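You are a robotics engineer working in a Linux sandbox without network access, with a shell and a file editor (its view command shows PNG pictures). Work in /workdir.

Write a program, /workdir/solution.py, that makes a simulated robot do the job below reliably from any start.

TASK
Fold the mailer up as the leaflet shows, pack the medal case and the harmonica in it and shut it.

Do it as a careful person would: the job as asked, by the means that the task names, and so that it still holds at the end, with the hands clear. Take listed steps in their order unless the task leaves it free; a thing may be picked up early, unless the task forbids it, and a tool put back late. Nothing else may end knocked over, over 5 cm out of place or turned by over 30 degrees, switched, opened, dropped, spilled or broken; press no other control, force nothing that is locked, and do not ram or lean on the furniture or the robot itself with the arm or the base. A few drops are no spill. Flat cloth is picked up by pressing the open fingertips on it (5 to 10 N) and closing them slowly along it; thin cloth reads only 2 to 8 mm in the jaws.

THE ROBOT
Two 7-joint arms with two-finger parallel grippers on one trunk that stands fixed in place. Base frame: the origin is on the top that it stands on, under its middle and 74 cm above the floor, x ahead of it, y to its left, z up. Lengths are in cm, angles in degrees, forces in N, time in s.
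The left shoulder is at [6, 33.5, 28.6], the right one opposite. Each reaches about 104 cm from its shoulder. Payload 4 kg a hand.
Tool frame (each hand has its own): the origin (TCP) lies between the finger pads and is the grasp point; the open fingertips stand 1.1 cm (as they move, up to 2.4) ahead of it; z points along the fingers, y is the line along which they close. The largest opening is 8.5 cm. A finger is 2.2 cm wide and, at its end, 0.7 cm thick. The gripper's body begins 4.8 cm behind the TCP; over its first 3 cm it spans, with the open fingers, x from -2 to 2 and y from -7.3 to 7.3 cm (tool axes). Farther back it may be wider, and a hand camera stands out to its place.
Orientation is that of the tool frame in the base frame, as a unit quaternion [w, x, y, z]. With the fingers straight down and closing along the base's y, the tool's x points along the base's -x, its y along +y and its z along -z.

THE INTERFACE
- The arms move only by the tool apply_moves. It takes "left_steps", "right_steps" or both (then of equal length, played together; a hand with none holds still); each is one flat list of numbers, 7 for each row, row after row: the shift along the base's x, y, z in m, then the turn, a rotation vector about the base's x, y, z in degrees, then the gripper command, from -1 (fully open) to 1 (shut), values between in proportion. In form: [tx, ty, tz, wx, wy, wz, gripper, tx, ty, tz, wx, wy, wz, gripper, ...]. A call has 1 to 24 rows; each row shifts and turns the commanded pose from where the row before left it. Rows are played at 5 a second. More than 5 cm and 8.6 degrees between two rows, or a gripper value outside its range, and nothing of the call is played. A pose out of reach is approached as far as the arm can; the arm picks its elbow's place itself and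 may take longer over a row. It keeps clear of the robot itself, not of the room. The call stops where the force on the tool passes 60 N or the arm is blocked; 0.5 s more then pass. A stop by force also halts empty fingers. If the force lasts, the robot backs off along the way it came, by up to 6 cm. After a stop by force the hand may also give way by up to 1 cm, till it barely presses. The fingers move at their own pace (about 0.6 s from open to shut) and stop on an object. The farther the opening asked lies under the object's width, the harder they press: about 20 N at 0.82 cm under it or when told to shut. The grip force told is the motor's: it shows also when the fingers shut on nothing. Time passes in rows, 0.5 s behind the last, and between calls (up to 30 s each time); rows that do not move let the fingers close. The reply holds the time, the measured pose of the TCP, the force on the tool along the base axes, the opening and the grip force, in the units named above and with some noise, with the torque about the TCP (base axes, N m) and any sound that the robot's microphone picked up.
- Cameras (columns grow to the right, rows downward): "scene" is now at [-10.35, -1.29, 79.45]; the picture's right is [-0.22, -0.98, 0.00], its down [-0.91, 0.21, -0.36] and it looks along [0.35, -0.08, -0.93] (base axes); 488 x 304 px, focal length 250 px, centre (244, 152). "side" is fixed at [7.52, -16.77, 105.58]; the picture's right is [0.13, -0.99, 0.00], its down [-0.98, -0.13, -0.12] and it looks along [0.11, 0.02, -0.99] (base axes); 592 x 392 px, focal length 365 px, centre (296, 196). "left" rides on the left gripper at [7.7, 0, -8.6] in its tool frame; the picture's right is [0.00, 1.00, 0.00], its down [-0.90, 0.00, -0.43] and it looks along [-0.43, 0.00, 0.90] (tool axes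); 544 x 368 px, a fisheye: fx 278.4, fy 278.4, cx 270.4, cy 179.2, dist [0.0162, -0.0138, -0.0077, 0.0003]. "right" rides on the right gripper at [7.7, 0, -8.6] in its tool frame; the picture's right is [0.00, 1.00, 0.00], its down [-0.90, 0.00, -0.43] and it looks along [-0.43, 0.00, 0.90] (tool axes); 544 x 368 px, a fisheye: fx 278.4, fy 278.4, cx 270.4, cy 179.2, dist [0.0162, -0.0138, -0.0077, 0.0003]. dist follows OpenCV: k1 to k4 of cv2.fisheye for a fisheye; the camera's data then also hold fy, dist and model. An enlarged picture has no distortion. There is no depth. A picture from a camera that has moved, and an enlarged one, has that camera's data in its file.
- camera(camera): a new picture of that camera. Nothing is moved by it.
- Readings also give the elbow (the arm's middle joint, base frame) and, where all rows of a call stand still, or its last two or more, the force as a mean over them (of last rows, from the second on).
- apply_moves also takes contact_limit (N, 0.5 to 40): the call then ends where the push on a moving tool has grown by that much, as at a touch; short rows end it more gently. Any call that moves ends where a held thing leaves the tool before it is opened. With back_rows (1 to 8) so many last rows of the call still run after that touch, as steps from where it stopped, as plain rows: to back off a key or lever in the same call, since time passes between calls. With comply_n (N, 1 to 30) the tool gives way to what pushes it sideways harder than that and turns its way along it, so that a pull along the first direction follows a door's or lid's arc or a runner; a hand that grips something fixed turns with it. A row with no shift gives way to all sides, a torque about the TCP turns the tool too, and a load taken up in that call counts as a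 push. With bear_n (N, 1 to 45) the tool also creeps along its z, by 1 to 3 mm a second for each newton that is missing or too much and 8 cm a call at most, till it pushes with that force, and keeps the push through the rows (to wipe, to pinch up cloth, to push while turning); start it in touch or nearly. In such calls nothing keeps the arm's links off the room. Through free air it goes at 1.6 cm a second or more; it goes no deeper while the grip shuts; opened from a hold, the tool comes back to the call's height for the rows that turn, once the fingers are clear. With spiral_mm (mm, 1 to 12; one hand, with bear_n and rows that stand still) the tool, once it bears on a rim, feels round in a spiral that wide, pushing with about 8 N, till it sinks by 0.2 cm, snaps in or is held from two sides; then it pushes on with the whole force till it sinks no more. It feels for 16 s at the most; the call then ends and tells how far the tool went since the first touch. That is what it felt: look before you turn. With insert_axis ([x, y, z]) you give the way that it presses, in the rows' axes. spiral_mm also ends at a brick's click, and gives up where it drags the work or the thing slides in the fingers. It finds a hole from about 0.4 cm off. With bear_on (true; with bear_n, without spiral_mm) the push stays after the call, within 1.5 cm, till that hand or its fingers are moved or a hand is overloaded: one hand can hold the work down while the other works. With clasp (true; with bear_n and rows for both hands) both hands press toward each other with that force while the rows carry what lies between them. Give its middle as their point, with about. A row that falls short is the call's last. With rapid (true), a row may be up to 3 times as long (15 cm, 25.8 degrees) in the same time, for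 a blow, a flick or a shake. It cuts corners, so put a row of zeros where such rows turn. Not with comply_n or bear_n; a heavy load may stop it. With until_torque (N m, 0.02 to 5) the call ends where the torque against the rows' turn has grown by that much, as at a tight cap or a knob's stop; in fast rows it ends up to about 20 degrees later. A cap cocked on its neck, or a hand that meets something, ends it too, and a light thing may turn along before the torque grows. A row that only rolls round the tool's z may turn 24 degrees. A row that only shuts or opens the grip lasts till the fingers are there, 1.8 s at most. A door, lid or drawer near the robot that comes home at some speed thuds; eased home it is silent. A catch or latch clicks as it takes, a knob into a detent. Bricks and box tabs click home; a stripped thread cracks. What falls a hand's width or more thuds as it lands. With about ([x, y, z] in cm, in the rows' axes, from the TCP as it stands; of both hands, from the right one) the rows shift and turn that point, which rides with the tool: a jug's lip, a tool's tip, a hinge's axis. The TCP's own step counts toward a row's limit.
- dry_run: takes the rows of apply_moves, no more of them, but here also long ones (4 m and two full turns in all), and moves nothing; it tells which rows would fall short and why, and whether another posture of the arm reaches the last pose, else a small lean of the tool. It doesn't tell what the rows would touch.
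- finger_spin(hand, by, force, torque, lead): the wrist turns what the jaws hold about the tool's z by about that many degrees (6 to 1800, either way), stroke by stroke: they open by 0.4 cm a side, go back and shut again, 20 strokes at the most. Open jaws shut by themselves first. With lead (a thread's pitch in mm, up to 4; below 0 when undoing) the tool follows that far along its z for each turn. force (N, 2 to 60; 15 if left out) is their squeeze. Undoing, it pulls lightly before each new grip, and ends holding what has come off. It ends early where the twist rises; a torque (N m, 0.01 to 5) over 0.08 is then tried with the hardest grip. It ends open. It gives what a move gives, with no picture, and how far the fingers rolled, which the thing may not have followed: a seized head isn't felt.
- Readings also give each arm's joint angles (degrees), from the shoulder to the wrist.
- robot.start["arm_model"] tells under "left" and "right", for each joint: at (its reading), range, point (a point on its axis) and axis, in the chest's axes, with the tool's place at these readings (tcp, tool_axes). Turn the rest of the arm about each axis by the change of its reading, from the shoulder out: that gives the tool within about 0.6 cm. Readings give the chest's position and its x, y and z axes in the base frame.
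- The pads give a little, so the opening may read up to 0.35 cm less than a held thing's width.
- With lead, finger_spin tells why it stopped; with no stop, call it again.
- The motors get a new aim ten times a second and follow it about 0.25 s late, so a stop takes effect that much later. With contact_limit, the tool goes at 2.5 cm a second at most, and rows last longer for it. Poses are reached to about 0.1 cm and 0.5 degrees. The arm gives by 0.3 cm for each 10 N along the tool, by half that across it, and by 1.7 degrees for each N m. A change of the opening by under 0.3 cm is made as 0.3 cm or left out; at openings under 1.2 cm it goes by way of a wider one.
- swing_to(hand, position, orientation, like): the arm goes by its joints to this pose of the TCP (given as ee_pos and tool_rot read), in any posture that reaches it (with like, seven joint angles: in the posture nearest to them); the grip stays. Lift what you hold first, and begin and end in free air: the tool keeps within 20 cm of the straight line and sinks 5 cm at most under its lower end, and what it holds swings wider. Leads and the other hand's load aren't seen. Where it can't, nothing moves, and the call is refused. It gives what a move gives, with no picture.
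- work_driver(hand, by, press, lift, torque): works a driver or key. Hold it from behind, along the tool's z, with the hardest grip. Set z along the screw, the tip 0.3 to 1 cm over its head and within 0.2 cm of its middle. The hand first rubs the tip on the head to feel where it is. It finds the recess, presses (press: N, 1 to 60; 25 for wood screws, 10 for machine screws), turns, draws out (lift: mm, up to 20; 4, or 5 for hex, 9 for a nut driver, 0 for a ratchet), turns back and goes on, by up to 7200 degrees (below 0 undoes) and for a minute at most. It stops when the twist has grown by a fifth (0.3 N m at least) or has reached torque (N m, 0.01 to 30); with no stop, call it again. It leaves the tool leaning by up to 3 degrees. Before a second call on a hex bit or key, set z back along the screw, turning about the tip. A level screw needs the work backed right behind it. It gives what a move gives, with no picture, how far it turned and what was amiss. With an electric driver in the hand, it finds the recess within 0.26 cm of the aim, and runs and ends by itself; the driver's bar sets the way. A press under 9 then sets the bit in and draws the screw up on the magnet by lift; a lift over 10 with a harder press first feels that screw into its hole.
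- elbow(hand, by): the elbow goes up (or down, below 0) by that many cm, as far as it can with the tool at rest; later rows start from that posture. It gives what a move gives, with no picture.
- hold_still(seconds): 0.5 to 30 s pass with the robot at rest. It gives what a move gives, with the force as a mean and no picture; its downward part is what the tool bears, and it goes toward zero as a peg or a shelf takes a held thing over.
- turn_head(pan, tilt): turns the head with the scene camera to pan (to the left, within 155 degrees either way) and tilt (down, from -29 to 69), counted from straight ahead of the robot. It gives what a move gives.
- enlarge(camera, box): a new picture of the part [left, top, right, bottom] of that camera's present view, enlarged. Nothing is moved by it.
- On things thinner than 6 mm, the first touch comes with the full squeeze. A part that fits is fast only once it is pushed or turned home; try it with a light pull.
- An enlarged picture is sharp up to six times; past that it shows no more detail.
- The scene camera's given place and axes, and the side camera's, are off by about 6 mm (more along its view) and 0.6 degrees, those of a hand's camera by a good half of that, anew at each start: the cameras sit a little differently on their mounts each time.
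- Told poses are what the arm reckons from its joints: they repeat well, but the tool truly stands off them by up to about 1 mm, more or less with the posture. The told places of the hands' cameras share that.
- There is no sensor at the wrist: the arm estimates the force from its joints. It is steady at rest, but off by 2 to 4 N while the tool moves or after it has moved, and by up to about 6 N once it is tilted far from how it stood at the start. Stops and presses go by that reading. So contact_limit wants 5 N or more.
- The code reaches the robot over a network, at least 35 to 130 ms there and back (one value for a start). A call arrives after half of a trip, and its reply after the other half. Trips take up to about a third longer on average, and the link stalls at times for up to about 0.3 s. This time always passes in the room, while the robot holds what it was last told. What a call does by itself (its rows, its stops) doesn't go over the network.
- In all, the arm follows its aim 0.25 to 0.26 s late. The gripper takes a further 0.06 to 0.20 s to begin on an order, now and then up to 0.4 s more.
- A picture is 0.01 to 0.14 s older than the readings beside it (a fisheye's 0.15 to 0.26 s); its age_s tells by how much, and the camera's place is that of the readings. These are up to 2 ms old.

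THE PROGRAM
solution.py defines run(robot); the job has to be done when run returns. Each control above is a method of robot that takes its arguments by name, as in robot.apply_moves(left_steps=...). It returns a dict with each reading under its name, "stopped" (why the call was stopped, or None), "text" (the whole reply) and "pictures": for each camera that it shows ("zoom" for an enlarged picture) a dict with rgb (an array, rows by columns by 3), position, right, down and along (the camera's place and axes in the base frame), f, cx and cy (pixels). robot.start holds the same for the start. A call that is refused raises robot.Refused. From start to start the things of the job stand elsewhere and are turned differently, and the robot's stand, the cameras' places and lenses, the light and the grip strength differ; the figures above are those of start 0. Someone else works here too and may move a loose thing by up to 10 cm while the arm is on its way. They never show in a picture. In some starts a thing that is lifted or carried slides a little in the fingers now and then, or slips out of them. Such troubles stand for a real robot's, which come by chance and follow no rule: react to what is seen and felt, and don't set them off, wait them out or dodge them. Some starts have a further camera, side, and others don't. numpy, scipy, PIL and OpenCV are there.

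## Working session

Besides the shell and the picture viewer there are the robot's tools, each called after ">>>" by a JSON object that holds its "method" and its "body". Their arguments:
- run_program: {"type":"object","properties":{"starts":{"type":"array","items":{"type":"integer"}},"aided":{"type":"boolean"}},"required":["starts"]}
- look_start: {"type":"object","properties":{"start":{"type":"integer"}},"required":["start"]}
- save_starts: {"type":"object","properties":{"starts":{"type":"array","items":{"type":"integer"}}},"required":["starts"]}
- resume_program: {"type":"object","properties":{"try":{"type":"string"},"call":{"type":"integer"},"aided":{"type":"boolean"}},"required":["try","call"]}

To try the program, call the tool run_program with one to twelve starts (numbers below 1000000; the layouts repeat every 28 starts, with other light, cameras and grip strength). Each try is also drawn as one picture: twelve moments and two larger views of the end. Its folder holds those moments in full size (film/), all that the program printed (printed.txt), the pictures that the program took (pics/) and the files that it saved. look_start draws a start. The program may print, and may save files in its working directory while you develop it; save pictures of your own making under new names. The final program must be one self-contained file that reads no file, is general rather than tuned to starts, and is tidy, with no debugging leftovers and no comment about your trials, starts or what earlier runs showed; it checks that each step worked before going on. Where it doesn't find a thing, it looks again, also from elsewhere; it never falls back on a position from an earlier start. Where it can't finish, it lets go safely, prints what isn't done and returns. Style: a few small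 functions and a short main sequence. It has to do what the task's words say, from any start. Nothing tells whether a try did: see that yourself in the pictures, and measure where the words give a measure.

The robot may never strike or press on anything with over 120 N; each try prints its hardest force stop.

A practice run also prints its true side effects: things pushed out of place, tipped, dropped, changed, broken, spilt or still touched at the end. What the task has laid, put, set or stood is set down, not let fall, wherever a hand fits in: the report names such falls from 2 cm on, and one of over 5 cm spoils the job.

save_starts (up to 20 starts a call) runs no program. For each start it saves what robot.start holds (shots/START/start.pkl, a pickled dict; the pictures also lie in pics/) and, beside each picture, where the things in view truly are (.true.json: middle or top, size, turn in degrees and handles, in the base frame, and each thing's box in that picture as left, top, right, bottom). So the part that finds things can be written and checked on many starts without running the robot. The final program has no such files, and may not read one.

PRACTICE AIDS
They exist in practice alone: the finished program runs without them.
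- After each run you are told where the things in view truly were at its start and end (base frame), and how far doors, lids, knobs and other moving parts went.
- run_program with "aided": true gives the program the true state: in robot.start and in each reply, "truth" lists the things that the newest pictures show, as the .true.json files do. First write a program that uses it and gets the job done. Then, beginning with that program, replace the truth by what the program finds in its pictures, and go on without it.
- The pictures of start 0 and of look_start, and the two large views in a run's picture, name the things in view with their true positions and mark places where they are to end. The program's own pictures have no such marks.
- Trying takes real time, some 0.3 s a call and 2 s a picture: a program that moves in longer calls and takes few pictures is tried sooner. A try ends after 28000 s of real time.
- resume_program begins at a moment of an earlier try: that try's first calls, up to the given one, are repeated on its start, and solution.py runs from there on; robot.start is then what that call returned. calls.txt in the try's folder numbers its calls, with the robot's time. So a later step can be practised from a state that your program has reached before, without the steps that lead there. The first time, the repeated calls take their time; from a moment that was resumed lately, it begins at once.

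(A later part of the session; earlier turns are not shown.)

```bash
cd /workdir && cat dev/steps.py dev/lid.py
```

```text
def blend(a, b, count=12):
    return [Frame(a.x + k * (b.x - a.x), a.y + k * (b.y - a.y), a.yaw + k * wrap(b.yaw - a.yaw), a.side) for k in np.linspace(0, 1, count)]


def by_finger(pose, other_toward):
    """The pose that puts one finger's tip, not the middle, at the place; the other finger lies toward that point."""
    tip, rot, gap = pose
    return tip + np.sign(rot[:, 1] @ (other_toward - tip)) * gap / 2 * rot[:, 1], rot, gap


def drag(arms, hand, pose, shift, turn):
    """Press the open fingertips on the card and slide it over the table; it follows only in part."""
    arms.hold(hand, pose, 12, 22)
    tip, rot, gap = arms.pose(hand, np.append(shift, 0))
    arms.go(hand, (tip, spin(turn) @ rot, gap), step=1.2, bear_n=22)
    arms.lift(hand)


def hold_flap(arms, hand, box):
    pose = box.of(hand).pose(0, 19, CARD, 90, gap=OPEN)
    if not easy(hand, *pose[:2]):
        pose = unfolded(hand, pose, box.yaw - 90 * SIDE[hand])
    arms.hold(hand, pose, 9, 38)


def hold_middle(arms, hand, box):
    arms.hold(hand, own_side(box).pose(2.5 if abs(box.yaw) > 90 else 1, -6.5, CARD, 30, gap=OPEN), 12, 38)


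def let_go(arms, hand, box, outward=0):
    arms.insist(hand, arms.pose(hand, 1.5 * UP), arms.pose(hand, (0, outward * SIDE[hand], 2)), go_on=False)
    arms.rest(hand)


def behind_lid(box, deg, r, lag=0.0, v=0.0):
    out, up = polar(r, deg)
    return box.pose(HALF_U + out + 1.1, v, up - lag, 0)


def rising(top):
    """The angles through which a pad drags a flat flap's edge up: slowly at first, so that it grips."""
    return 0, 0, 0, 0, 1, 2, 4, 6, *range(9, top + 1, 3)


def hold_lid(arms, hand, box):
    arms.hold(hand, box.pose(15.5, 1, CARD, 180, gap=OPEN), 9, 38)


def prise_tuck(arms, box):
    """Drag the flat tuck's edge up; it then stays far enough off the table for a finger to catch it from below."""
    crease = box.beyond(LONG - TUCK, 0)
    arms.reach("right", behind_lid(crease, 0, TUCK + 0.8), 12)
    arms.go("right", *[behind_lid(crease, a, TUCK - 0.9) for a in rising(48)], step=0.6, go_on=True)
    arms.snap('t48')
    arms.go("right", *[behind_lid(crease, a, TUCK + 0.8) for a in (48, 25, 0)], step=1, go_on=True)


def lift_lid(arms, box):
    """Take the lid over by the tuck's edge, so that it stays half up with the back wall."""
    way = [behind_lid(box, a, LONG - 0.75, 1.3, 4) for a in (3.4, 3.4, *range(5, 114, 4))]
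    arms.reach("right", behind_lid(box, 3.4, LONG + 0.8, 1.3, 4), 12)
    arms.go("right", *way[:12], step=0.8, go_on=True)
    arms.snap('lid41')
    arms.go("right", *way[12:], step=1.6, go_on=True)
    arms.snap('lid113')
    arms.wait(8)
    arms.go("right", *way[:15:-1], raised(way[16], 8), step=3.5, go_on=True)
    arms.snap('lid')
    arms.rest("right", 24)


def own_side(box):
    """The box's frame with v toward the right of the table."""
    return Frame(box.x, box.y, box.yaw, -1 if abs(box.yaw) < 90 else 1)


def handle_pose(f, gap=0.0):
    return f.pose(-HALF_U, 5.5, 2.9, -90, gap=gap)


def at_front_wall(f, deg, r, lag=0.0, lean=-6.0, gap=4.0):
    """The outer pad's tip on the front wall, which stands at deg, so far from its crease."""
    out, up = polar(r, deg)
    return by_finger(f.pose(-HALF_U - out, 5.5, up - lag, -90, lean, gap=gap), f.at(20, 0))


def lift_front_wall(arms, f):
    """Drag the flat front wall's edge up with one pad, catch it with the pad's face, and end pinching it upright."""
    arms.reach("right", at_front_wall(f, 0, WALL + 0.8), 10)
    arms.go("right", *[at_front_wall(f, a, WALL - 1.1) for a in rising(39)], step=0.6, go_on=True)
    arms.snap('fw39')
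    arms.go("right", *[at_front_wall(f, a, WALL + 0.8, lag) for a, lag in ((39, 0), (28, 0), (17, 1.4))], step=1, go_on=True)
    arms.snap('fw17')
    push = [at_front_wall(f, a, WALL - np.interp(a, (20, 60), (0.4, 0)), np.interp(a, (50, 88), (1.3, 3.37)), np.interp(a, (30, 70), (-6, 0)),
                          np.interp(a, (50, 88), (4, 2))) for a in (17, 20, *range(23, 89, 5))]
    arms.go("right", *push, handle_pose(f, 0.3), *[handle_pose(f)] * 3, step=0.6, go_on=True)
    arms.snap('pinched')


def carry(arms, hand, grip, *stations):
    frames = [f for a, b in zip(stations, stations[1:]) for f in blend(a, b)]
    return arms.insist(hand, *map(grip, frames), step=1.5, turn=5, go_on=False)


def let_go_of_front_wall(arms, f):
    way = [at_front_wall(f, a, r, lean=0, gap=gap) for a, r, gap in ((86, 2.9, 1.5), (60, 3.3, 5), (24, 7, 5))]
    arms.insist("right", *way, step=1.5, go_on=False)
    arms.rest("right")


def crease_front_wall(arms, box):
    """Fold the front wall far past upright, so that it stays up when it springs back."""
    f = box.beyond(0, -4)
    way = [at_front_wall(f, a, r, lean=0) for a, r in ((18, 7.2), (28, 4.6), (60, 4.2), (86, 5.1), (105, 5.2), (125, 5.2), (141, 5), (150, 5))]
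    arms.reach("left", way[0], 10)
    arms.go("left", *way[1:], step=0.7, go_on=True)
    arms.wait(11)
    arms.snap('fw over')
    arms.go("left", *way[:2:-1], *[at_front_wall(f, 55, 5, lag, 0) for lag in (0, -6)], step=1.2, go_on=True)
    arms.snap('fw')
    arms.rest("left")


def crease_back_wall(arms, box, start):
    """Take the lid over by its edge, and press the back wall far past upright from behind."""
    up = [behind_lid(box, a, LONG - 0.4, 1.8) for a in np.arange(start, 121, 4)]
    over = [behind_lid(box, *p) for p in ((122, 16), (122, 7.5), (135, 6.6), (146.5, 6))]
    arms.reach("left", behind_lid(box, start, LONG + 1.3, 1.8), 12 if start == 0 else 26)
    arms.go("left", *up, *over, step=1.6, go_on=True)
    arms.wait(11)
    arms.snap('bw over')
    arms.go("left", *over[::-1], *[behind_lid(box, a, LONG - 0.4, 1.8) for a in range(120, 69, -10)], behind_lid(box, 70, 29), step=2, go_on=True)
    arms.snap('bw')
    arms.rest("left", 27)


def by_the_front(box, pose, slant):
    """Two poses on the way down to this one that keep the hand off the upright lid."""
    return [(np.append(pose[0][:2], z) + box.at(-by, 0) - box.at(0, 0), *pose[1:]) for by, z in ((4.5, 9), (slant, 7.8))]


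def enter(arms, hand, box, pose, slant=1.3):
    front, above = by_the_front(box, pose, slant)
    arms.reach(hand, front, OVER_LID)
    arms.go(hand, above, pose, step=2.5, go_on=True)


def leave(arms, hand, box, slant=1.3):
    arms.insist(hand, *by_the_front(box, arms.pose(hand), slant)[::-1], step=2.5, go_on=False)
    arms.rest(hand, OVER_LID)


def hold_floor(arms, hand, box):
    enter(arms, hand, box, box.of(hand).pose(-2.3, 9.3, CARD + 0.5, 180, 7.5, gap=OPEN))
    arms.press(hand, 38)


EAR_WAY = [(-3.3, 16), (-3.3, 13.1), (-1.25, 13.1), (1, 12.9), (2.5, 11.5), (3.4, 9.6), (4, 7.7), (3.3, 6.0), (2.3, 5.4)]


def ear_pose(hand, box, end, inward, v, z=2.9):
    """A shut finger by the front (end -1) or back (end 1) ear; at the back the hand leans out, under the lid's wing."""
    f = box.of(hand)
    if end > 0:
        return unfolded(hand, f.pose(5.8 - inward, v, z, 180, 0, 58), box.yaw, int(np.interp(inward, (-2, 2), (-16, 0))))
    return unfolded(hand, f.pose(inward - 5.8, v + 0.6, z, 180), box.yaw, -3)


def fold_ear(arms, hand, box, end):
    """Fold the ear far in; then stroke its top edge inward, which sets its wall upright again."""
    way = [ear_pose(hand, box, end, *p) for p in EAR_WAY]
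    arms.reach(hand, way[0], 13)
    arms.go(hand, *way[1:], step=1, go_on=True)
    arms.snap('ear155')
    arms.wait(8)
    arms.go(hand, *way[:4:-1], *[ear_pose(hand, box, end, *p) for p in ((3.4, 12), (3.4, 12, 8.5), (2.1, 8, 8.5))], step=1.5, go_on=True)
    low = 5.85 + 0.1 * end
    arms.go(hand, *[ear_pose(hand, box, end, d, 8, z) for d, z in [(2.1, low + 0.55)] * 2 + [(3.9, low)] * 2], step=0.5, go_on=True)
    arms.go(hand, ear_pose(hand, box, end, 3.9, 8, 8.5), ear_pose(hand, box, end, 2.2, 16, 8.5), go_on=True)
    arms.snap('ear')
    arms.rest(hand)


def edge_pose(crease, length, deg, lag=0.0):
    """The outer pad at the edge of a flap that stands at deg; the crease's frame points out along the flat flap."""
    out, up = polar(length, deg)
    return by_finger(crease.pose(out, 0, up - lag, 90, 6, gap=4), crease.at(-20, 0))


def prise_inner_wall(arms, hand, box):
    """Drag the flat flap's edge up with the pad, let it spring back, and bend it farther with the pad's face."""
    crease = box.of(hand).beyond(0.6, 16.03, 90)
    arms.reach(hand, edge_pose(crease, WALL + 0.8, 0), 10)
    arms.go(hand, *[edge_pose(crease, WALL - 1.1, a) for a in rising(51)], step=0.6, go_on=True)
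    arms.snap('p1')
    arms.go(hand, *[edge_pose(crease, WALL + 0.8, *p) for p in ((51, 0), (28, 0), (8, 0.8))], step=1, go_on=True)
    arms.go(hand, *[edge_pose(crease, WALL - 0.5, a, np.interp(a, (40, 65), (0.65, 1.6))) for a in (8, 8, 10, *range(15, 71, 5))], step=0.6, go_on=True)
    arms.snap('p3')
    arms.go(hand, *[edge_pose(crease, WALL + 0.8, a, 1.6) for a in (70, 50, 25)], step=1.5, go_on=True)
    arms.snap('p4')
    arms.rest(hand)


def straddle(hand, box, inner, inner_z, outer, outer_z):
    """The two pads' tips at these distances from the box's middle and these heights."""
    lean, gap = azimuth((outer - inner, inner_z - outer_z)), np.hypot(outer - inner, inner_z - outer_z)
    return unfolded(hand, box.of(hand).pose(-0.3, (inner + outer) / 2, (inner_z + outer_z) / 2, 180, 0, lean, gap), box.yaw, -9)


SCOOP_WAY = [(23.5, 0.7, 10), (22.4, 0.7, 10), (21.4, 1.6, 14), (20.3, 3.1, 18), (19.1, 5.3, 18), (17.2, 6.9, 12)]
RAISE_WAY = [(14.9, 8.4, 15.5, 8.4), (12.5, 9.3, 14, 9.3), (10, 9.4, 13, 9.4), (7.3, 8.7, 11.5, 8.7), (5.8, 8.2, 8.45, 7.6)]
CRUSH_WAY = [(5.7, 7.8, 8.45, 7.1), (5.6, 7.2, 8.2, 6.6), (5.4, 6.7, 7.9, 6.25), *[(5.2, 6.7, 7.7, 6.25)] * 3]
STRADDLE_WAY = [(5.8, 6.75, 8.35, 7.15), (5.8, 6.7, 13, 7.3), (5.8, 6.7, 13, 5.4), (5.6, 6.6, 9.6, 5.9), (7.9, 6.7, 9.6, 6.3), (7.9, 5.1, 9.6, 5.1)]
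WIPE_WAY = [(7.4, 3.5, 9.6, 3.5), (6.9, 0.9, 9.7, 0.9), (8.1, 0.9, 9.6, 0.9)]
PINCH_WAY = [(8.62, 0.9, 9.38, 0.9), *[(9, 0.9, 9, 0.9)] * 4, (9, 0.5, 9, 0.5), *[(7.3, 0.8, 10.7, 0.8)] * 3, (7.3, 8, 10.7, 8)]


def keep_lid_back(arms, hand, box):
    """Lean the holding hand on the lid, whose wing would else catch the side as that comes up."""
    tip, rot, gap = arms.pose(hand)
    arms.go(hand, (tip, turned_by(*6 * spin(box.yaw)[:, 1]) @ rot, gap), turn=1.2, bear_n=32, bear_on=True)


def roll_side(arms, hand, box):
    """Scoop the side up, crush its top creases, and wipe the inner wall down inside."""
    scoop = [unfolded(hand, box.of(hand).pose(-0.3, v, z, 180, 0, lean), box.yaw, -9) for v, z, lean in SCOOP_WAY]
    arms.reach(hand, scoop[0], 5)
    arms.go(hand, *scoop[1:], *[straddle(hand, box, *p) for p in RAISE_WAY], step=1, go_on=True)
    arms.snap('up')
    for part in CRUSH_WAY, STRADDLE_WAY, WIPE_WAY:
        for p in part:
            arms.insist(hand, straddle(hand, box, *p), step=0.5)
        arms.snap('part')


def seat_tabs(arms, hand, box):
    """Pinch the double wall, which brings its tabs over their slots, and press on its top."""
    for p in PINCH_WAY:
        arms.insist(hand, straddle(hand, box, *p), step=0.5 if p[1] < 8 else 1.5)
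    arms.snap('pinched')
    arms.go(hand, *[straddle(hand, box, 8.9, z, 8.9, z) for z in (8, 8, 8, 8, 6.9, 6.1, 6.1, 6.1, 8.5)], step=0.4, go_on=True)
    arms.snap('seated')


def side_grip(box, gap=0.0, z=0.9):
    return box.of("right").pose(-2.5, 9.0, z, 180, 4, gap=gap)


def take_wall(arms, hand, box):
    enter(arms, hand, box, side_grip(box, 3.4))
    arms.go(hand, *[side_grip(box)] * 4, go_on=True)


def let_go_of_wall(arms, hand, box):
    arms.lift(hand, 0.6)
    arms.insist(hand, *[side_grip(box, 3, 1.2)] * 3, go_on=False)
    leave(arms, hand, box)


def on_lid(deg, along, ahead=0.0):
    """u and z of a point so far up the lid, which stands at deg, and so far in front of it."""
    cos, sin = polar(1, deg)
    return HALF_U + along * cos - ahead * sin, WALL + 0.15 + along * sin + ahead * cos


def wing_pose(f, lid, v, front, rear=-2.0):
    """The hand level from the side, its camera below and its pads so far in front of the lid."""
    u, z = on_lid(lid, 7.6, (front + rear) / 2)
    (du, dz), (cos, sin) = polar(1, lid), polar(1, 6)
    inward, along = f.at(0, -1) - f.at(0, 0), f.at(du, 0, dz) - f.at(0, 0)
    camera, fingers = sin * inward - cos * along, cos * inward + sin * along
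    return f.at(u, v, z), np.column_stack([camera, np.cross(fingers, camera), fingers]), front - rear


WING_WAY = [(17, -2), (12, -2), (11.8, 0.8), (10.7, 2.9), (8.9, 3.7), (7, 3.6), (6.1, 2.8), (6.3, 1.2, -1.2)]


def half_level(f):
    return f.pose(3, 30, 20, 90, 0, 45)


def hem_pose(f, lid):
    return wing_pose(f, lid, 6.3, 0.15, 0.15)


def hem_wing(arms, hand, box, lid):
    """Fold the wing right over and pinch it flat to the lid, so that it springs back only to a little past square."""
    f = box.of(hand)
    arms.swing_aside(hand)
    arms.glide(hand, half_level(f))
    arms.call("elbow", hand=hand, by=40)
    arms.glide(hand, raised(wing_pose(f, lid, 24, -2), 4))
    arms.go(hand, *[wing_pose(f, lid, *p) for p in WING_WAY], step=1)
    arms.insist(hand, *[hem_pose(f, lid)] * 4)
    arms.snap('hem')


def let_go_of_wing(arms, hand, box, lid):
    f = box.of(hand)
    arms.insist(hand, *[wing_pose(f, lid, 6.3, 1.1, -2.2)] * 3)
    arms.snap('opened')
    arms.insist(hand, wing_pose(f, lid, 14, 1.1, -2.2), step=1)
    arms.glide(hand, raised(wing_pose(f, lid, 24, 1.1, -2.2), 5), half_level(f), aside(hand))
    arms.snap('wing done')


def tuck_pose(box, lid, deg, r=3.6):
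    """An upright finger's edge on the tuck, which is folded by deg."""
    u, z = on_lid(lid, LID + polar(r, deg)[0], polar(r, deg)[1])
    return box.pose(u - 1.25, 3, z, 0)


def shut_lid(arms, eye, box, lid):
    """The left hand steers the lid by its hem, while the right one folds the tuck, guides it in and keeps the lid down."""
    f = box.of("left")
    arms.insist("left", *[hem_pose(f, a) for a in np.linspace(lid, 145, 12)], step=1)
    arms.snap('145')
    eye.expect({"lid": 55})
    arms.reach("right", raised(tuck_pose(box, 145, 0, 3), 3), 22)
    arms.go("right", *[tuck_pose(box, 145, a) for a in (0, 20, 40, 55, 70, 85, 95, 105, 115)], step=1, go_on=True)
    arms.snap('tuck')
    way = [(149, 116), (153, 114), (157, 107)]
    arms.move({"left": [hem_pose(f, a) for a, _ in way], "right": [tuck_pose(box, *p, 3) for p in way]}, step=0.5, go_on=True)
    arms.snap('in')
    u, z = on_lid(157, 9, -0.15)
    arms.go("right", *[box.pose(*p, 0) for p in ((-8, 3, 9), (-8, 1, 13), (u - 1.1, 0, 13), (u - 1.1, 0, z + 0.9))], step=2, go_on=True)
    arms.snap('on top')
    let_go_of_wing(arms, "left", box, 157)


def press_lid(arms, box):
    arms.go("right", box.pose(-3.8, 0, 6.2, 0), step=0.4)
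    arms.wait(6)
    arms.go("right", box.pose(-3.8, 0, 12, 0), step=1)
    arms.rest("right")
```

```bash
cd /workdir && cat dev/main.py dev/fin.py dev/h.py dev/r.py dev/sm dev/vt.py dev/kin.py dev/sv.py dev/pk.py
```

```text
def clear_arms(arms):
    for hand in SIDE:
        arms.swing_aside(hand)


def drag_to(arms, eye, x, y):
    for _ in tries("the blank cannot be brought before the robot", 9):
        box = eye.box()
        shift, hand = vec(x - box.x, y - box.y), "right" if box.y > 0 and "back" not in eye.mailer else "left"
        if abs(shift[0]) < 1.5 and abs(shift[1]) < 2.5:
            return
        x0, y0, camera, stroke = (max(box.x - 3, 7), box.y - 4.5, -160, 10) if "back" in eye.mailer else (max(box.x, 13), box.y, -90, 18)
        turn = np.clip(5 - box.yaw, -12, 12) if "back" in eye.mailer else 0
        shift *= min(1.25, stroke / np.linalg.norm(shift))
        drag(arms, hand, Frame(x0, y0, 0).of(hand).pose(0, 0, CARD, camera, gap=OPEN), shift, turn)
        eye.expect({"x": box.x + 0.7 * shift[0], "y": box.y + 0.7 * shift[1]})
        arms.rest(hand)


def hold_down(arms, eye, hand, take, release):
    """Have the hand hold the mailer, and take it anew if it had been moved in the meantime."""
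    for _ in tries("the mailer cannot be held down"):
        before = eye.box()
        take(arms, hand, before)
        box = eye.box()
        if box.near(before, 1.5, 6):
            return box
        release(arms, hand, before)


def stand_lid_up(arms, eye):
    """Where the lid lies on the table, it has to stand before there is room to work."""
    box = hold_down(arms, eye, "left", hold_lid, let_go)
    for _ in tries("the tuck cannot be lifted"):
        prise_tuck(arms, box)
        if eye.angle("tuck", 0, 50) > 9:
            break
    let_go(arms, "left", box)
    box = hold_down(arms, eye, "left", hold_flap, let_go)
    for _ in tries("the lid cannot be lifted"):
        lift_lid(arms, box)
        eye.mailer.update(back=50, lid=3, tuck=19)
        if eye.angle("back", 0, 80) > 35:
            break
    let_go(arms, "left", box)


def bring_by_front_wall(arms, eye, work):
    """Lift the front wall, and by it as a handle turn the blank to the work place, its lid away from the robot."""
    for _ in tries("the blank cannot be taken by its front wall"):
        f = own_side(hold_down(arms, eye, "left", hold_middle, let_go))
        lift_front_wall(arms, f)
        let_go(arms, "left", f, 5)
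        eye.mailer.update(front=88)
        if eye.angle("front", 0, 100) > 70:
            stations = [own_side(eye.box())] + [Frame(max(work.x + 0.5, 20), 5.65, 90, f.side)] * (abs(f.yaw) > 90)
            f = Frame(work.x, work.y, work.yaw, f.side)
            carry(arms, "right", handle_pose, *stations, f)
        let_go_of_front_wall(arms, f)
        eye.mailer.update(front=45)
        if eye.box(f, {"front": (0, 80)}).near(work, 2, 6) and eye.mailer["front"] > 25:
            return


def raise_walls(arms, eye):
    box = hold_down(arms, eye, "right", hold_flap, let_go)
    for _ in tries("the front wall does not stay up"):
        crease_front_wall(arms, box)
        eye.mailer.update(front=85)
        if eye.angle("front", 30) > 80:
            break
    for _ in tries("the back wall does not stay up"):
        if 0 < eye.mailer.get("back", 0) < 40:
            raise Trouble("the lid has sunk back too far to be taken again")
        crease_back_wall(arms, eye.box(), eye.mailer.get("back", 0))
        eye.mailer.update({"back": 88, "lid": 5, **{f"{side} {end} ear": -8 for side in SIDE for end in ("front", "back")}})
        if eye.angle("back", 0) > 80:
            break
    let_go(arms, "right", box)


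def build_side(arms, eye, hand):
    for end, name in (1, "back"), (-1, "front"):
        for _ in tries(f"the {hand} {name} ear is not folded in"):
            fold_ear(arms, hand, eye.box(), end)
            if eye.angle(f"{hand} {name} ear") > 80:
                break
    for _ in tries(f"the {hand} side cannot be lifted"):
        prise_inner_wall(arms, hand, eye.box())
        if eye.angle(f"{hand} inner", 0, 60) > 11:
            break
    box, arms.heard = eye.box(), ""
    roll_side(arms, hand, box)
    for _ in tries(f"the {hand} side's tabs do not click home"):
        seat_tabs(arms, hand, box)
        if "click" in arms.heard:
            break
    eye.mailer.update({f"{hand} {name}": 90 for name in ("outer", "top", "inner")})
    arms.rest(hand)


def build_sides(arms, eye, x):
    hold_down(arms, eye, "left", hold_floor, leave)
    build_side(arms, eye, "right")
    leave(arms, "left", eye.box())
    keep_lid_back(arms, "right", hold_wall(arms, eye, Frame(x, -3, -15)))
    build_side(arms, eye, "left")
    arms.lift("right", 0.6)
    carry(arms, "right", side_grip, eye.box(), Frame(x, 0, 0))
    let_go_of_wall(arms, "right", Frame(x, 0, 0))
    eye.box(Frame(x, 0, 0))


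def hold_wall(arms, eye, target):
    """The right hand takes the box by its finished wall, slides it to the target and holds it down there."""
    box = hold_down(arms, eye, "right", take_wall, let_go_of_wall)
    carry(arms, "right", side_grip, box, target)
    arms.press("right", 30)
    return eye.box(target)


def fold_wing(arms, hand, box, lid):
    for _ in tries(f"the {hand} wing is not folded"):
        hem_wing(arms, hand, box, lid)
        if 0.35 < arms.opening(hand) < 1.2:
            return arms.wait(8)
        let_go_of_wing(arms, hand, box, lid)


def close_box(arms, eye, middle):
    box = hold_wall(arms, eye, middle)
    lid = eye.mailer["back"] + eye.mailer["lid"]
    fold_wing(arms, "left", box, lid)
    eye.mailer["left wing"] = 170
    let_go_of_wall(arms, "right", box)
    fold_wing(arms, "right", box, lid)
    let_go_of_wing(arms, "right", box, lid)
    eye.mailer.update({"right wing": 100})
    shut_lid(arms, eye, box, lid)
    eye.mailer.update({"left wing": 92, "right wing": 92, "lid": 90, "tuck": 90})
    for _ in tries("the lid does not stay shut"):
        press_lid(arms, box)
        arms.glide("left", raised(half_level(box), 12))
        eye.box(creases={"lid": (0, 96)}, camera="left")
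        arms.glide("left", aside("left"))
        if eye.mailer["lid"] > 83:
            return
        arms.reach("right", box.pose(-3.8, 0, 15, 0), 22)


def do_job(arms, eye):
    clear_arms(arms)
    turned = abs(eye.survey().yaw) > 90
    for item in SIZE:
        packing_grip(arms, eye, item, turned)
    x = min(21.5, arms.room - 3)
    drag_to(arms, eye, *((min(20, arms.room - 4), 0) if turned else (arms.room - 34, -7)))
    if not turned:
        eye.calibrate()
        stand_lid_up(arms, eye)
        drag_to(arms, eye, 25, 3)
    eye.calibrate()
    bring_by_front_wall(arms, eye, Frame(x, 3, 15))
    raise_walls(arms, eye)
    build_sides(arms, eye, x)
    for item in SIZE:
        put_in(arms, eye, item)
    close_box(arms, eye, Frame(x, 0, 0))


def let_go_safely(arms):
    for hand in SIDE:
        if arms.laden(hand):
            arms.go(hand, raised(arms.pose(hand), -arms.pose(hand)[0][2]), step=0.5, contact_limit=8)
        tip, rot, gap = arms.pose(hand, gap=min(arms.opening(hand) + 2, OPEN))
        arms.insist(hand, *[(tip, rot, gap)] * 3, go_on=False)
        arms.go(hand, (tip - 12 * rot[:, 2], rot, gap), step=0.5, contact_limit=15)


def run(robot):
    arms = Arms(robot)
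    try:
        do_job(arms, Eye(arms))
    except (Trouble, robot.Refused) as trouble:
        print(f"The mailer is not packed and shut: {trouble}.")
        let_go_safely(arms)

import pickle,sys,traceback
PATHS=open('paths.pkl','wb')
def short(n): return ''.join(w[0] if w not in ('lid','left') else {'lid':'D','left':'L'}[w] for w in n.split()[1:]).upper()
LOG=open('log.txt','w'); REC=open('rec.pkl','wb')
def log(*a):
    print(*[np.round(x,1) if isinstance(x,(np.ndarray,float)) else x for x in a],file=LOG); LOG.flush()
class Dev(Arms):
    quiet=False; strict=True; last=[]
    def __init__(s,robot):
        super().__init__(robot); s.T={}; s.n=0; s.rec=[]; s.take(robot.start)
    def take(s,r):
        s.seen={t['name']:t for t in r.get('truth') or []} or getattr(s,'seen',{})
        s.T.update(s.seen)
    def call(s,name,**k):
        s.n+=1; r=super().call(name,**k); s.take(r)
        if name in('apply_moves','swing_to','hold_still'):
            extra=[l for l in r['text'].split('\n') if l.strip() and not l.startswith(('t:','left_','right_','chest','head pan','stops so far')) and 'joints allow' not in l]
            hs=[h for h in SIDE if h+'_steps' in k or k.get('hand')==h]
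            s.last=hs or s.last
            if (extra or not s.quiet or any(abs(s.swivel(h))>85 for h in hs)) and not(len(extra)==1 and 'held thing' in extra[0]): log(f"#{s.n} t={r['t']:.0f}",*[f"{h[0]}{np.round(s.pose(h,gap=r[h+'_finger_gap'])[0],1).tolist()} F{[round(x) for x in r[h+'_wrist_force']]} g{r[h+'_finger_gap']:.1f} j{','.join(str(round(x)) for x in r[h+'_joint angles'])} sw{s.swivel(h):.0f} e{','.join(str(round(x)) for x in r[h+'_elbow'])}" for h in hs],*[e.replace('out of reach, approached as far as the arm can','OOR').replace('the force on the tool changed by as much as was asked; the commanded pose now lies on the row','touch')[:120] for e in extra])
        return r
    def move(s,paths,**k):
        for h,ps in paths.items():
            m=min(stretch(h,p[0],p[1]) for p in ps)
            if m<25: log('  ! stretch',h,m)
        pickle.dump((s.n,paths,{h:s.pose(h) for h in SIDE},getattr(s,'st',{}),k,[f.name for f in traceback.extract_stack()[-7:-1]]),PATHS); PATHS.flush()
        ok=super().move(paths,**k)
        if not ok and s.strict and 'held thing' not in str(s.now['stopped']) and 'contact_limit' not in k: s.snap('ABORT'); raise SystemExit
        return ok
    def keep(s,tag,**k):
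        r=s.call('enlarge' if 'box' in k else 'camera',**k)
        s.rec.append(dict(n=s.n,tag=tag,T=dict(s.T),seen=list(s.seen),pics=r.get('pictures'),now={k:v for k,v in s.now.items() if k not in('pictures','truth')}))
        pickle.dump(s.rec[-1],REC); REC.flush(); return r
    def snap(s,tag='',cam='scene'):
        if not(s.rec and s.rec[-1]['n']==s.n): s.keep('snap '+tag,camera=cam)
        m=s.T.get('mailer'); st={short(n):round(t['now']) for n,t in sorted(s.T.items()) if 'now' in t and n.startswith('mailer')}
        st['box']=m and (*m['centre'][:2],wrap(m['yaw']+90),m['tilt'])
        for n in('medal case','harmonica'):
            if n in s.T: st[n[:4]]=(*s.T[n]['centre'],s.T[n]['yaw'],s.T[n]['tilt'])
        old=getattr(s,'st',{}); s.st=st
        log(f"#{s.n} t{s.now['t']:.0f}",tag,' '.join(f'{k}={v}'.replace(' ','') for k,v in st.items() if old.get(k,0)!=v),*[f"{h[0]}F{[round(x) for x in s.now[h+'_wrist_force']]}g{s.now[h+'_finger_gap']:.1f}".replace(' ','') for h in s.last if max(map(abs,s.now[h+'_wrist_force']))>3 or s.now[h+'_gripper_force']>5 and s.now[h+'_finger_gap']>.1])
    def swivel(s,h):
        p,R=s.tcp(h); e=p-30.95*R[:,2]-shoulder(h); e/=np.linalg.norm(e); up=UP-e*e[2]; up/=np.linalg.norm(up); d=vec(*s.now[h+'_elbow'])-shoulder(h)
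        return SIDE[h]*np.degrees(np.arctan2(d@np.cross(up,e),d@up))
    def box(s):
        m=s.T['mailer']; return Frame(*m['centre'][:2],wrap(m['yaw']+90))

NAMES={'front':'front wall','back':'back wall','lid':'lid','tuck':'tuck flap'}
for _s in SIDE:
    for _a,_b in(('front ear','front ear'),('back ear','back ear'),('outer wall','outer'),('wall top','top'),('inner wall','inner'),('lid wing','wing')): NAMES[_s+' '+_b]=_s+' '+_a
import time
class DevEye(Eye):
    def picture(s,camera,bounds=None):
        p=super().picture(camera,bounds); a=s.arms
        pickle.dump(dict(n=a.n,tag=[f.name for f in traceback.extract_stack()[-5:-1]],T=dict(a.T),seen=list(a.seen),pics={camera:p},mailer=dict(s.mailer),now={k:v for k,v in a.now.items() if k not in('pictures','truth')}),REC); REC.flush()
        return p
    def box(s,guess=None,creases=None,camera='scene'):
        a=s.arms; n=a.n; b=super().box(guess,creases,camera); who=[f.name for f in traceback.extract_stack()[:-1] if f.name not in('angle','box','g')][-1]
        if 'mailer' in a.T:
            t=a.box(); names=[k for k in('front','back','lid') if k in s.mailer and k not in(creases or{}) and abs(s.mailer[k]-a.T.get('mailer '+NAMES[k],{}).get('now',0))>3.5]+list(creases or{})
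            errs={k:(s.mailer[k],a.T.get('mailer '+NAMES[k],{}).get('now',np.nan)) for k in names}
            bad=np.hypot(b.x-t.x,b.y-t.y)>.27 or abs(wrap(b.yaw-t.yaw))>1.2
            if VERBOSE or who=='drag_to' or creases or bad and s.errors['scene'].any() or a.n-n>1:
                log(f"#{a.n} t{a.now['t']:.0f} EYE{'!' if bad and s.errors['scene'].any() else ''} {who} x{a.n-n} ({b.x:.1f},{b.y:.1f},{b.yaw:.1f}) err({b.x-t.x:.2f},{b.y-t.y:.2f},{wrap(b.yaw-t.yaw):.1f})",*[f'{k}={v:.0f}/{w:.0f}' for k,(v,w) in errs.items()])
        else: log(f"#{a.n} t{a.now['t']:.0f} EYE {who} x{a.n-n} ({b.x:.1f},{b.y:.1f},{b.yaw:.1f})",*[f'{k}={s.mailer[k]:.0f}' for k in creases or()])
        return b
    def told(s,what,name):
        a=s.arms; p=s.places.get(name); t=a.T.get(name)
        log(f"#{a.n} t{a.now['t']:.0f} {what} {name[:4]} ({p.x:.1f},{p.y:.1f},{p.yaw:.0f})",*[f"err({p.x-t['centre'][0]:.2f},{p.y-t['centre'][1]:.2f},{wrap(2*(p.yaw-t['yaw']))/2:.1f}) z{t['centre'][2]} tilt{t['tilt']}"] if t else [])
    def find(s,name,pictures=None):
        r=super().find(name,pictures); s.told('FIND',name); return r
    def sees(s,name,camera,*a):
        r=super().sees(name,camera,*a); s.told(f'SEES {camera} {r}',name); return r
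    def survey(s):
        r=super().survey(); log('room',s.arms.room,'stands',len(s.stands)); return r
    def calibrate(s):
        r=super().calibrate(); t=s.arms.box() if 'mailer' in s.arms.T else r
        log(f'CAL err({r.x-t.x:.2f},{r.y-t.y:.2f},{wrap(r.yaw-t.yaw):.1f})',{k:np.round(v,2).tolist() for k,v in s.errors.items()}); return r
STATE=open('state.pkl','wb'); RESUME=None; VERBOSE=False; SNAP=False; STOP=None
def traced(f):
    def g(*a,**k):
        arms=a[0] if isinstance(a[0],Arms) else None
        r=f(*a,**k)
        if arms: arms.state(f.__name__)
        if STOP==f.__name__: raise Trouble('STOP')
        return r
    return g
def _state(s,tag):
    if 'mailer' in s.T: Dev.snap(s,tag)
    else: log(f"#{s.n} t{s.now['t']:.0f}",tag)
class Run(Dev):
    quiet=True; strict=False
    state=_state; eye=None
    def call(s,name,**k):
        e=s.eye
        if e:
            if not getattr(s,'static',0) and hasattr(e,'bare'): s.static=1; pickle.dump(('static',dict(wide=e.wide,map=e.map.__dict__,bare=e.bare)),STATE)
            pickle.dump((s.n,dict(mailer=dict(e.mailer),errors={k:v.copy() for k,v in e.errors.items()},places={k:(p.x,p.y,p.yaw) for k,p in e.places.items()},stands=e.stands,room=s.room,gap=dict(s.gap),sent=dict(s.sent),T=dict(s.T))),STATE); STATE.flush()
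        return super().call(name,**k)
    def snap(s,tag='',cam='scene'):
        if SNAP: Dev.snap(s,tag,cam)
    def best_route(s,hand,pose,height):
        key=(hand,*pose[0])
        if getattr(s,'key',0)==key and np.linalg.norm(s.pose(hand)[0]-pose[0])>1.2 and s.n-s.keyn<7 and s.now['stopped']: log('  ! reach again',hand,[f.name for f in traceback.extract_stack()[-5:-2]])
        s.key,s.keyn=key,s.n
        return super().best_route(hand,pose,height)
for _n in 'clear_arms drag_to stand_lid_up bring_by_front_wall raise_walls build_side build_sides put_in close_box packing_grip fold_wing hold_wall shut_lid'.split(): globals()[_n]=traced(globals()[_n])
def tries(failure,count=3):
    for i in range(count):
        if i and 'brought before' not in failure and 'not seen' not in failure: log('  ! RETRY',failure)
        yield i
    raise Trouble(failure)
def run(robot):
    arms=Run(robot); eye=arms.eye=DevEye(arms)
    if RESUME:
        S={}; f=open(f'/workdir/runs/{RESUME[0]}/state.pkl','rb')
        while f.peek(1): k,v=pickle.load(f); S[k]=v
        d=S[min(RESUME[1],max(k for k in S if k!='static'))]; eye.mailer,eye.errors,eye.stands,arms.room,arms.gap,arms.sent=[d[k] for k in('mailer','errors','stands','room','gap','sent')]
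        arms.T={**d['T'],**arms.T}; eye.places={k:Frame(*v) for k,v in d['places'].items()}; arms.n=RESUME[1]; eye.expect({})
        eye.wide,eye.bare=S['static']['wide'],S['static']['bare']; eye.map=Plan.__new__(Plan); eye.map.__dict__=S['static']['map']
    try:
        do_job(arms,eye); log('DONE',arms.now['t'],'cpu',time.process_time())
    except (Trouble,robot.Refused) as e: log('Trouble:',str(e)[:200],[f.name for f in traceback.extract_tb(e.__traceback__)])
    except Exception: log('Trouble EXC',traceback.format_exc()[-900:])
#!/bin/sh
# anomalies of last N runs
for d in $(ls -d /workdir/runs/* | sort -V | tail -${1:-1}); do echo "== $(basename $d)"; grep -E "OOR|ABORT|stopped in row [0-9]+ \([a-z]* hand\): the|force|!|blocked|thud|Trouble|DONE|False|FIND.*z[2-9]|close_box|CAL| sw" $d/log.txt | grep -vE "heard: click|touch's line|EYE close_box" | sed 's/the force on the tool passed its limit/FORCE/; s/(the readings are from after the stop)//; s/{.scene.*//' | cut -c1-${2:-200}; done
import sys,time; sys.path.insert(0,'/workdir/dev')
from data import *
import cv2
for f in ('core','model','see','eye','items'): exec(open(f'/workdir/dev/{f}.py').read())
def tbox(r):
    m=r['T']['mailer']; return Frame(*m['centre'][:2],wrap(m['yaw']+90))
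NAMES={'front wall':'front','back wall':'back','lid':'lid','tuck flap':'tuck'}
for s,o in(('left','left'),('right','right')):
    for a,b in(('front ear','front ear'),('back ear','back ear'),('outer wall','outer'),('wall top','top'),('inner wall','inner'),('lid wing','wing')): NAMES[s+' '+a]=o+' '+b
def tang(r): return {NAMES[n[7:]]:t['now'] for n,t in r['T'].items() if n.startswith('mailer ') and 'now' in t}
def show(ims,cols,scale=1):
    h=max(i.shape[0] for i in ims); w=max(i.shape[1] for i in ims)
    ims=[np.pad(i if i.ndim==3 else np.dstack([i]*3),((0,h-i.shape[0]),(0,w-i.shape[1]),(0,0))) for i in ims]; ims+=[ims[0]*0]*(-len(ims)%cols)
    im=np.vstack([np.hstack(ims[i:i+cols]) for i in range(0,len(ims),cols)])
    cv2.imwrite('/workdir/v/a.png',cv2.resize(im,None,fx=scale,fy=scale,interpolation=cv2.INTER_AREA))
def grey(e): return np.ascontiguousarray(np.dstack([((e+1)*127).astype(np.uint8)]*3))
def flip(im): return np.ascontiguousarray(im[::-1,::-1])
def label(im,t): cv2.putText(im,t,(3,16),0,.55,(0,200,255),2); return im
class FakeRobot:
    def __init__(s,now): s.start=now
def rp(r): return {**pic(r),'robot':hiding(Arms(FakeRobot(r['now'])))}
def st(b,**k): return dict(x=b.x,y=b.y,yaw=b.yaw,size=1,**k)
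def corrected(picture,seen,true):
    turn=spin(true.yaw-seen['yaw'])
    return {**picture,**{a:turn@picture[a] for a in('right','down','along')},'position':true.at(0,0)+turn@(picture['position']-frame_of(seen).at(0,0))/seen['size']}
def overlay(P,s):
    c=P.card(); im=grey(c[...,0]); im[...,1]=np.clip(im[...,1]-c[...,1]*120,0,255); m=mailer_mask(P,s); m=m[...,0]-m[...,1]; im[cv2.morphologyEx((m>.5).astype(np.uint8),cv2.MORPH_GRADIENT,np.ones((2,2)))>0]=(0,0,255); return flip(im)
"""offline kinematics: fk, ik at a given elbow swivel, path tracking"""
import pickle
from scipy.optimize import least_squares
AM=pickle.load(open('/workdir/shots/19/start.pkl','rb'))['arm_model']
def fk(h,q):
    m=AM[h]; R=np.eye(3); t=np.zeros(3); P=[]
    for a,p,q0,x in zip(m['axis'],m['point'],m['at'],q):
        a=vec(*a)/np.linalg.norm(a); p=vec(*p); P.append(R@p+t+[0,0,28.6])
        r=Rotation.from_rotvec(a*(x-q0),degrees=True).as_matrix(); t=t+R@(p-r@p); R=R@r
    return R@vec(*m['tcp'])+t+[0,0,28.6],R@np.array(m['tool_axes']).T,P
def swivel(h,P):
    e=P[5]-shoulder(h); e/=np.linalg.norm(e); up=UP-e*e[2]; up/=np.linalg.norm(up); d=P[3]-shoulder(h)
    return SIDE[h]*np.degrees(np.arctan2(d@np.cross(up,e),d@up))
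def ik(h,pose,q0,sw=None):
    tcp=pose[0]-tips_ahead(pose[2])*pose[1][:,2]
    def res(q):
        p,R,P=fk(h,q); return np.r_[p-tcp,Rotation.from_matrix(R@pose[1].T).as_rotvec()*30,(q-q0)*.002,0 if sw is None else (swivel(h,P)-sw)*.1]
    r=least_squares(res,np.array(q0,float)); return r.x,round(swivel(h,fk(h,r.x)[2]))
def track(h,poses,q,sw=None,n=6):
    out=[]; p=fk(h,q); last=(p[0]+tips_ahead(0)*p[1][:,2],p[1],0)
    for b in poses:
        for k in range(1,n+1): q,s=ik(h,between(last,b,k/n),q,sw)
        last=b; out.append((q,s))
    return out
def show(h,poses,q,sw=None):
    for q,s in track(h,poses,q,sw): print(np.round(q).astype(int).tolist(),'sw',s,'elbow',np.round(fk(h,q)[2][3]).tolist())
    return q
HOME=np.array([-11,16,0,138,0,26,102.])
exec(open('/workdir/dev/vt.py').read())
import pickle
def survey(R,n):
    arms=Arms(FakeRobot(R[n-1]['now'])); eye=Eye(arms); ps=[rp(r) for r in R[:n]]
    eye.look_round=lambda: ps; arms.call=lambda *a,**k: None
    def box(): eye.expect({}); return frame_of(eye.mailer)
    eye.box=box; eye.survey(); return arms,eye
if __name__=='__main__':
  ims=[]
  for name,R in recs(sys.argv[1]):
    t0=time.time(); arms,eye=survey(R,int(sys.argv[2])); b=frame_of(eye.mailer)
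    S=np.array(eye.stands).reshape(-1,4)
    print(name,int(name.split('start')[1])%28,f'room {arms.room} stands',sorted(set(S[:,0].tolist())),f'box({b.x:.0f},{b.y:.0f},{b.yaw:.0f})',{k[:4]:(round(p.x),round(p.y),round(p.yaw)) for k,p in eye.places.items()},round(time.time()-t0,1))
    im=grey(np.clip(eye.bare/6.5,0,1)*1.5-1+(eye.bare>6.5)*.5); im[int((arms.room+40)*2)%220]=(0,0,255); ims.append(label(flip(im),name[9:]))
  show(ims,4)
import sys; sys.argv=['']
__name__='x'
exec(open('/workdir/dev/sv.py').read())
import pickle,json
for name,R in list(recs('088*'))+list(recs('089*')):
    n=3
    if name[:3]=='089': R=R[1:]; n=5
    try: arms,eye=survey(R,n)
    except Trouble as e: print(name,e); continue
    b=frame_of(eye.mailer); turned=abs(b.yaw)>90; S=np.array(eye.stands).reshape(-1,4)
    out=f"{int(name.split('start')[1])%28} room {arms.room} st{sorted(set(S[:,0].tolist()))} box({b.x:.0f},{b.y:.0f},{b.yaw:.0f})"
    for item in SIZE:
        t0=time.time(); p=eye.places[item]; out+=f"\n    {item[:4]} ({p.x:.0f},{p.y:.0f},{p.yaw:.0f})"
        ob={h:arms.obstacles(h) for h in SIDE}
        fit=grips(item,p,PACKING_GRIPS[item],ob)
        if fit and not in_the_way(p,turned): out+=f" stays {fit[0][0]} lean{fit[0][2]}"; continue
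        try:
            (h,w,l),spot=parking_plan(eye,item,turned,ob); eye.places[item]=spot; fit=grips(item,spot,PACKING_GRIPS[item],ob)
            out+=f" -> {h} way{w.yaw:.0f} lean{l} spot({spot.x:.0f},{spot.y:.0f},{spot.yaw:.0f}) then {fit[0][0]} {fit[0][2]} n{len(fit)} {time.time()-t0:.1f}s"
        except Trouble as e: out+=' FAIL '+str(len(grips(item,p,ANY_GRIP,ob)))
    print(out)
```

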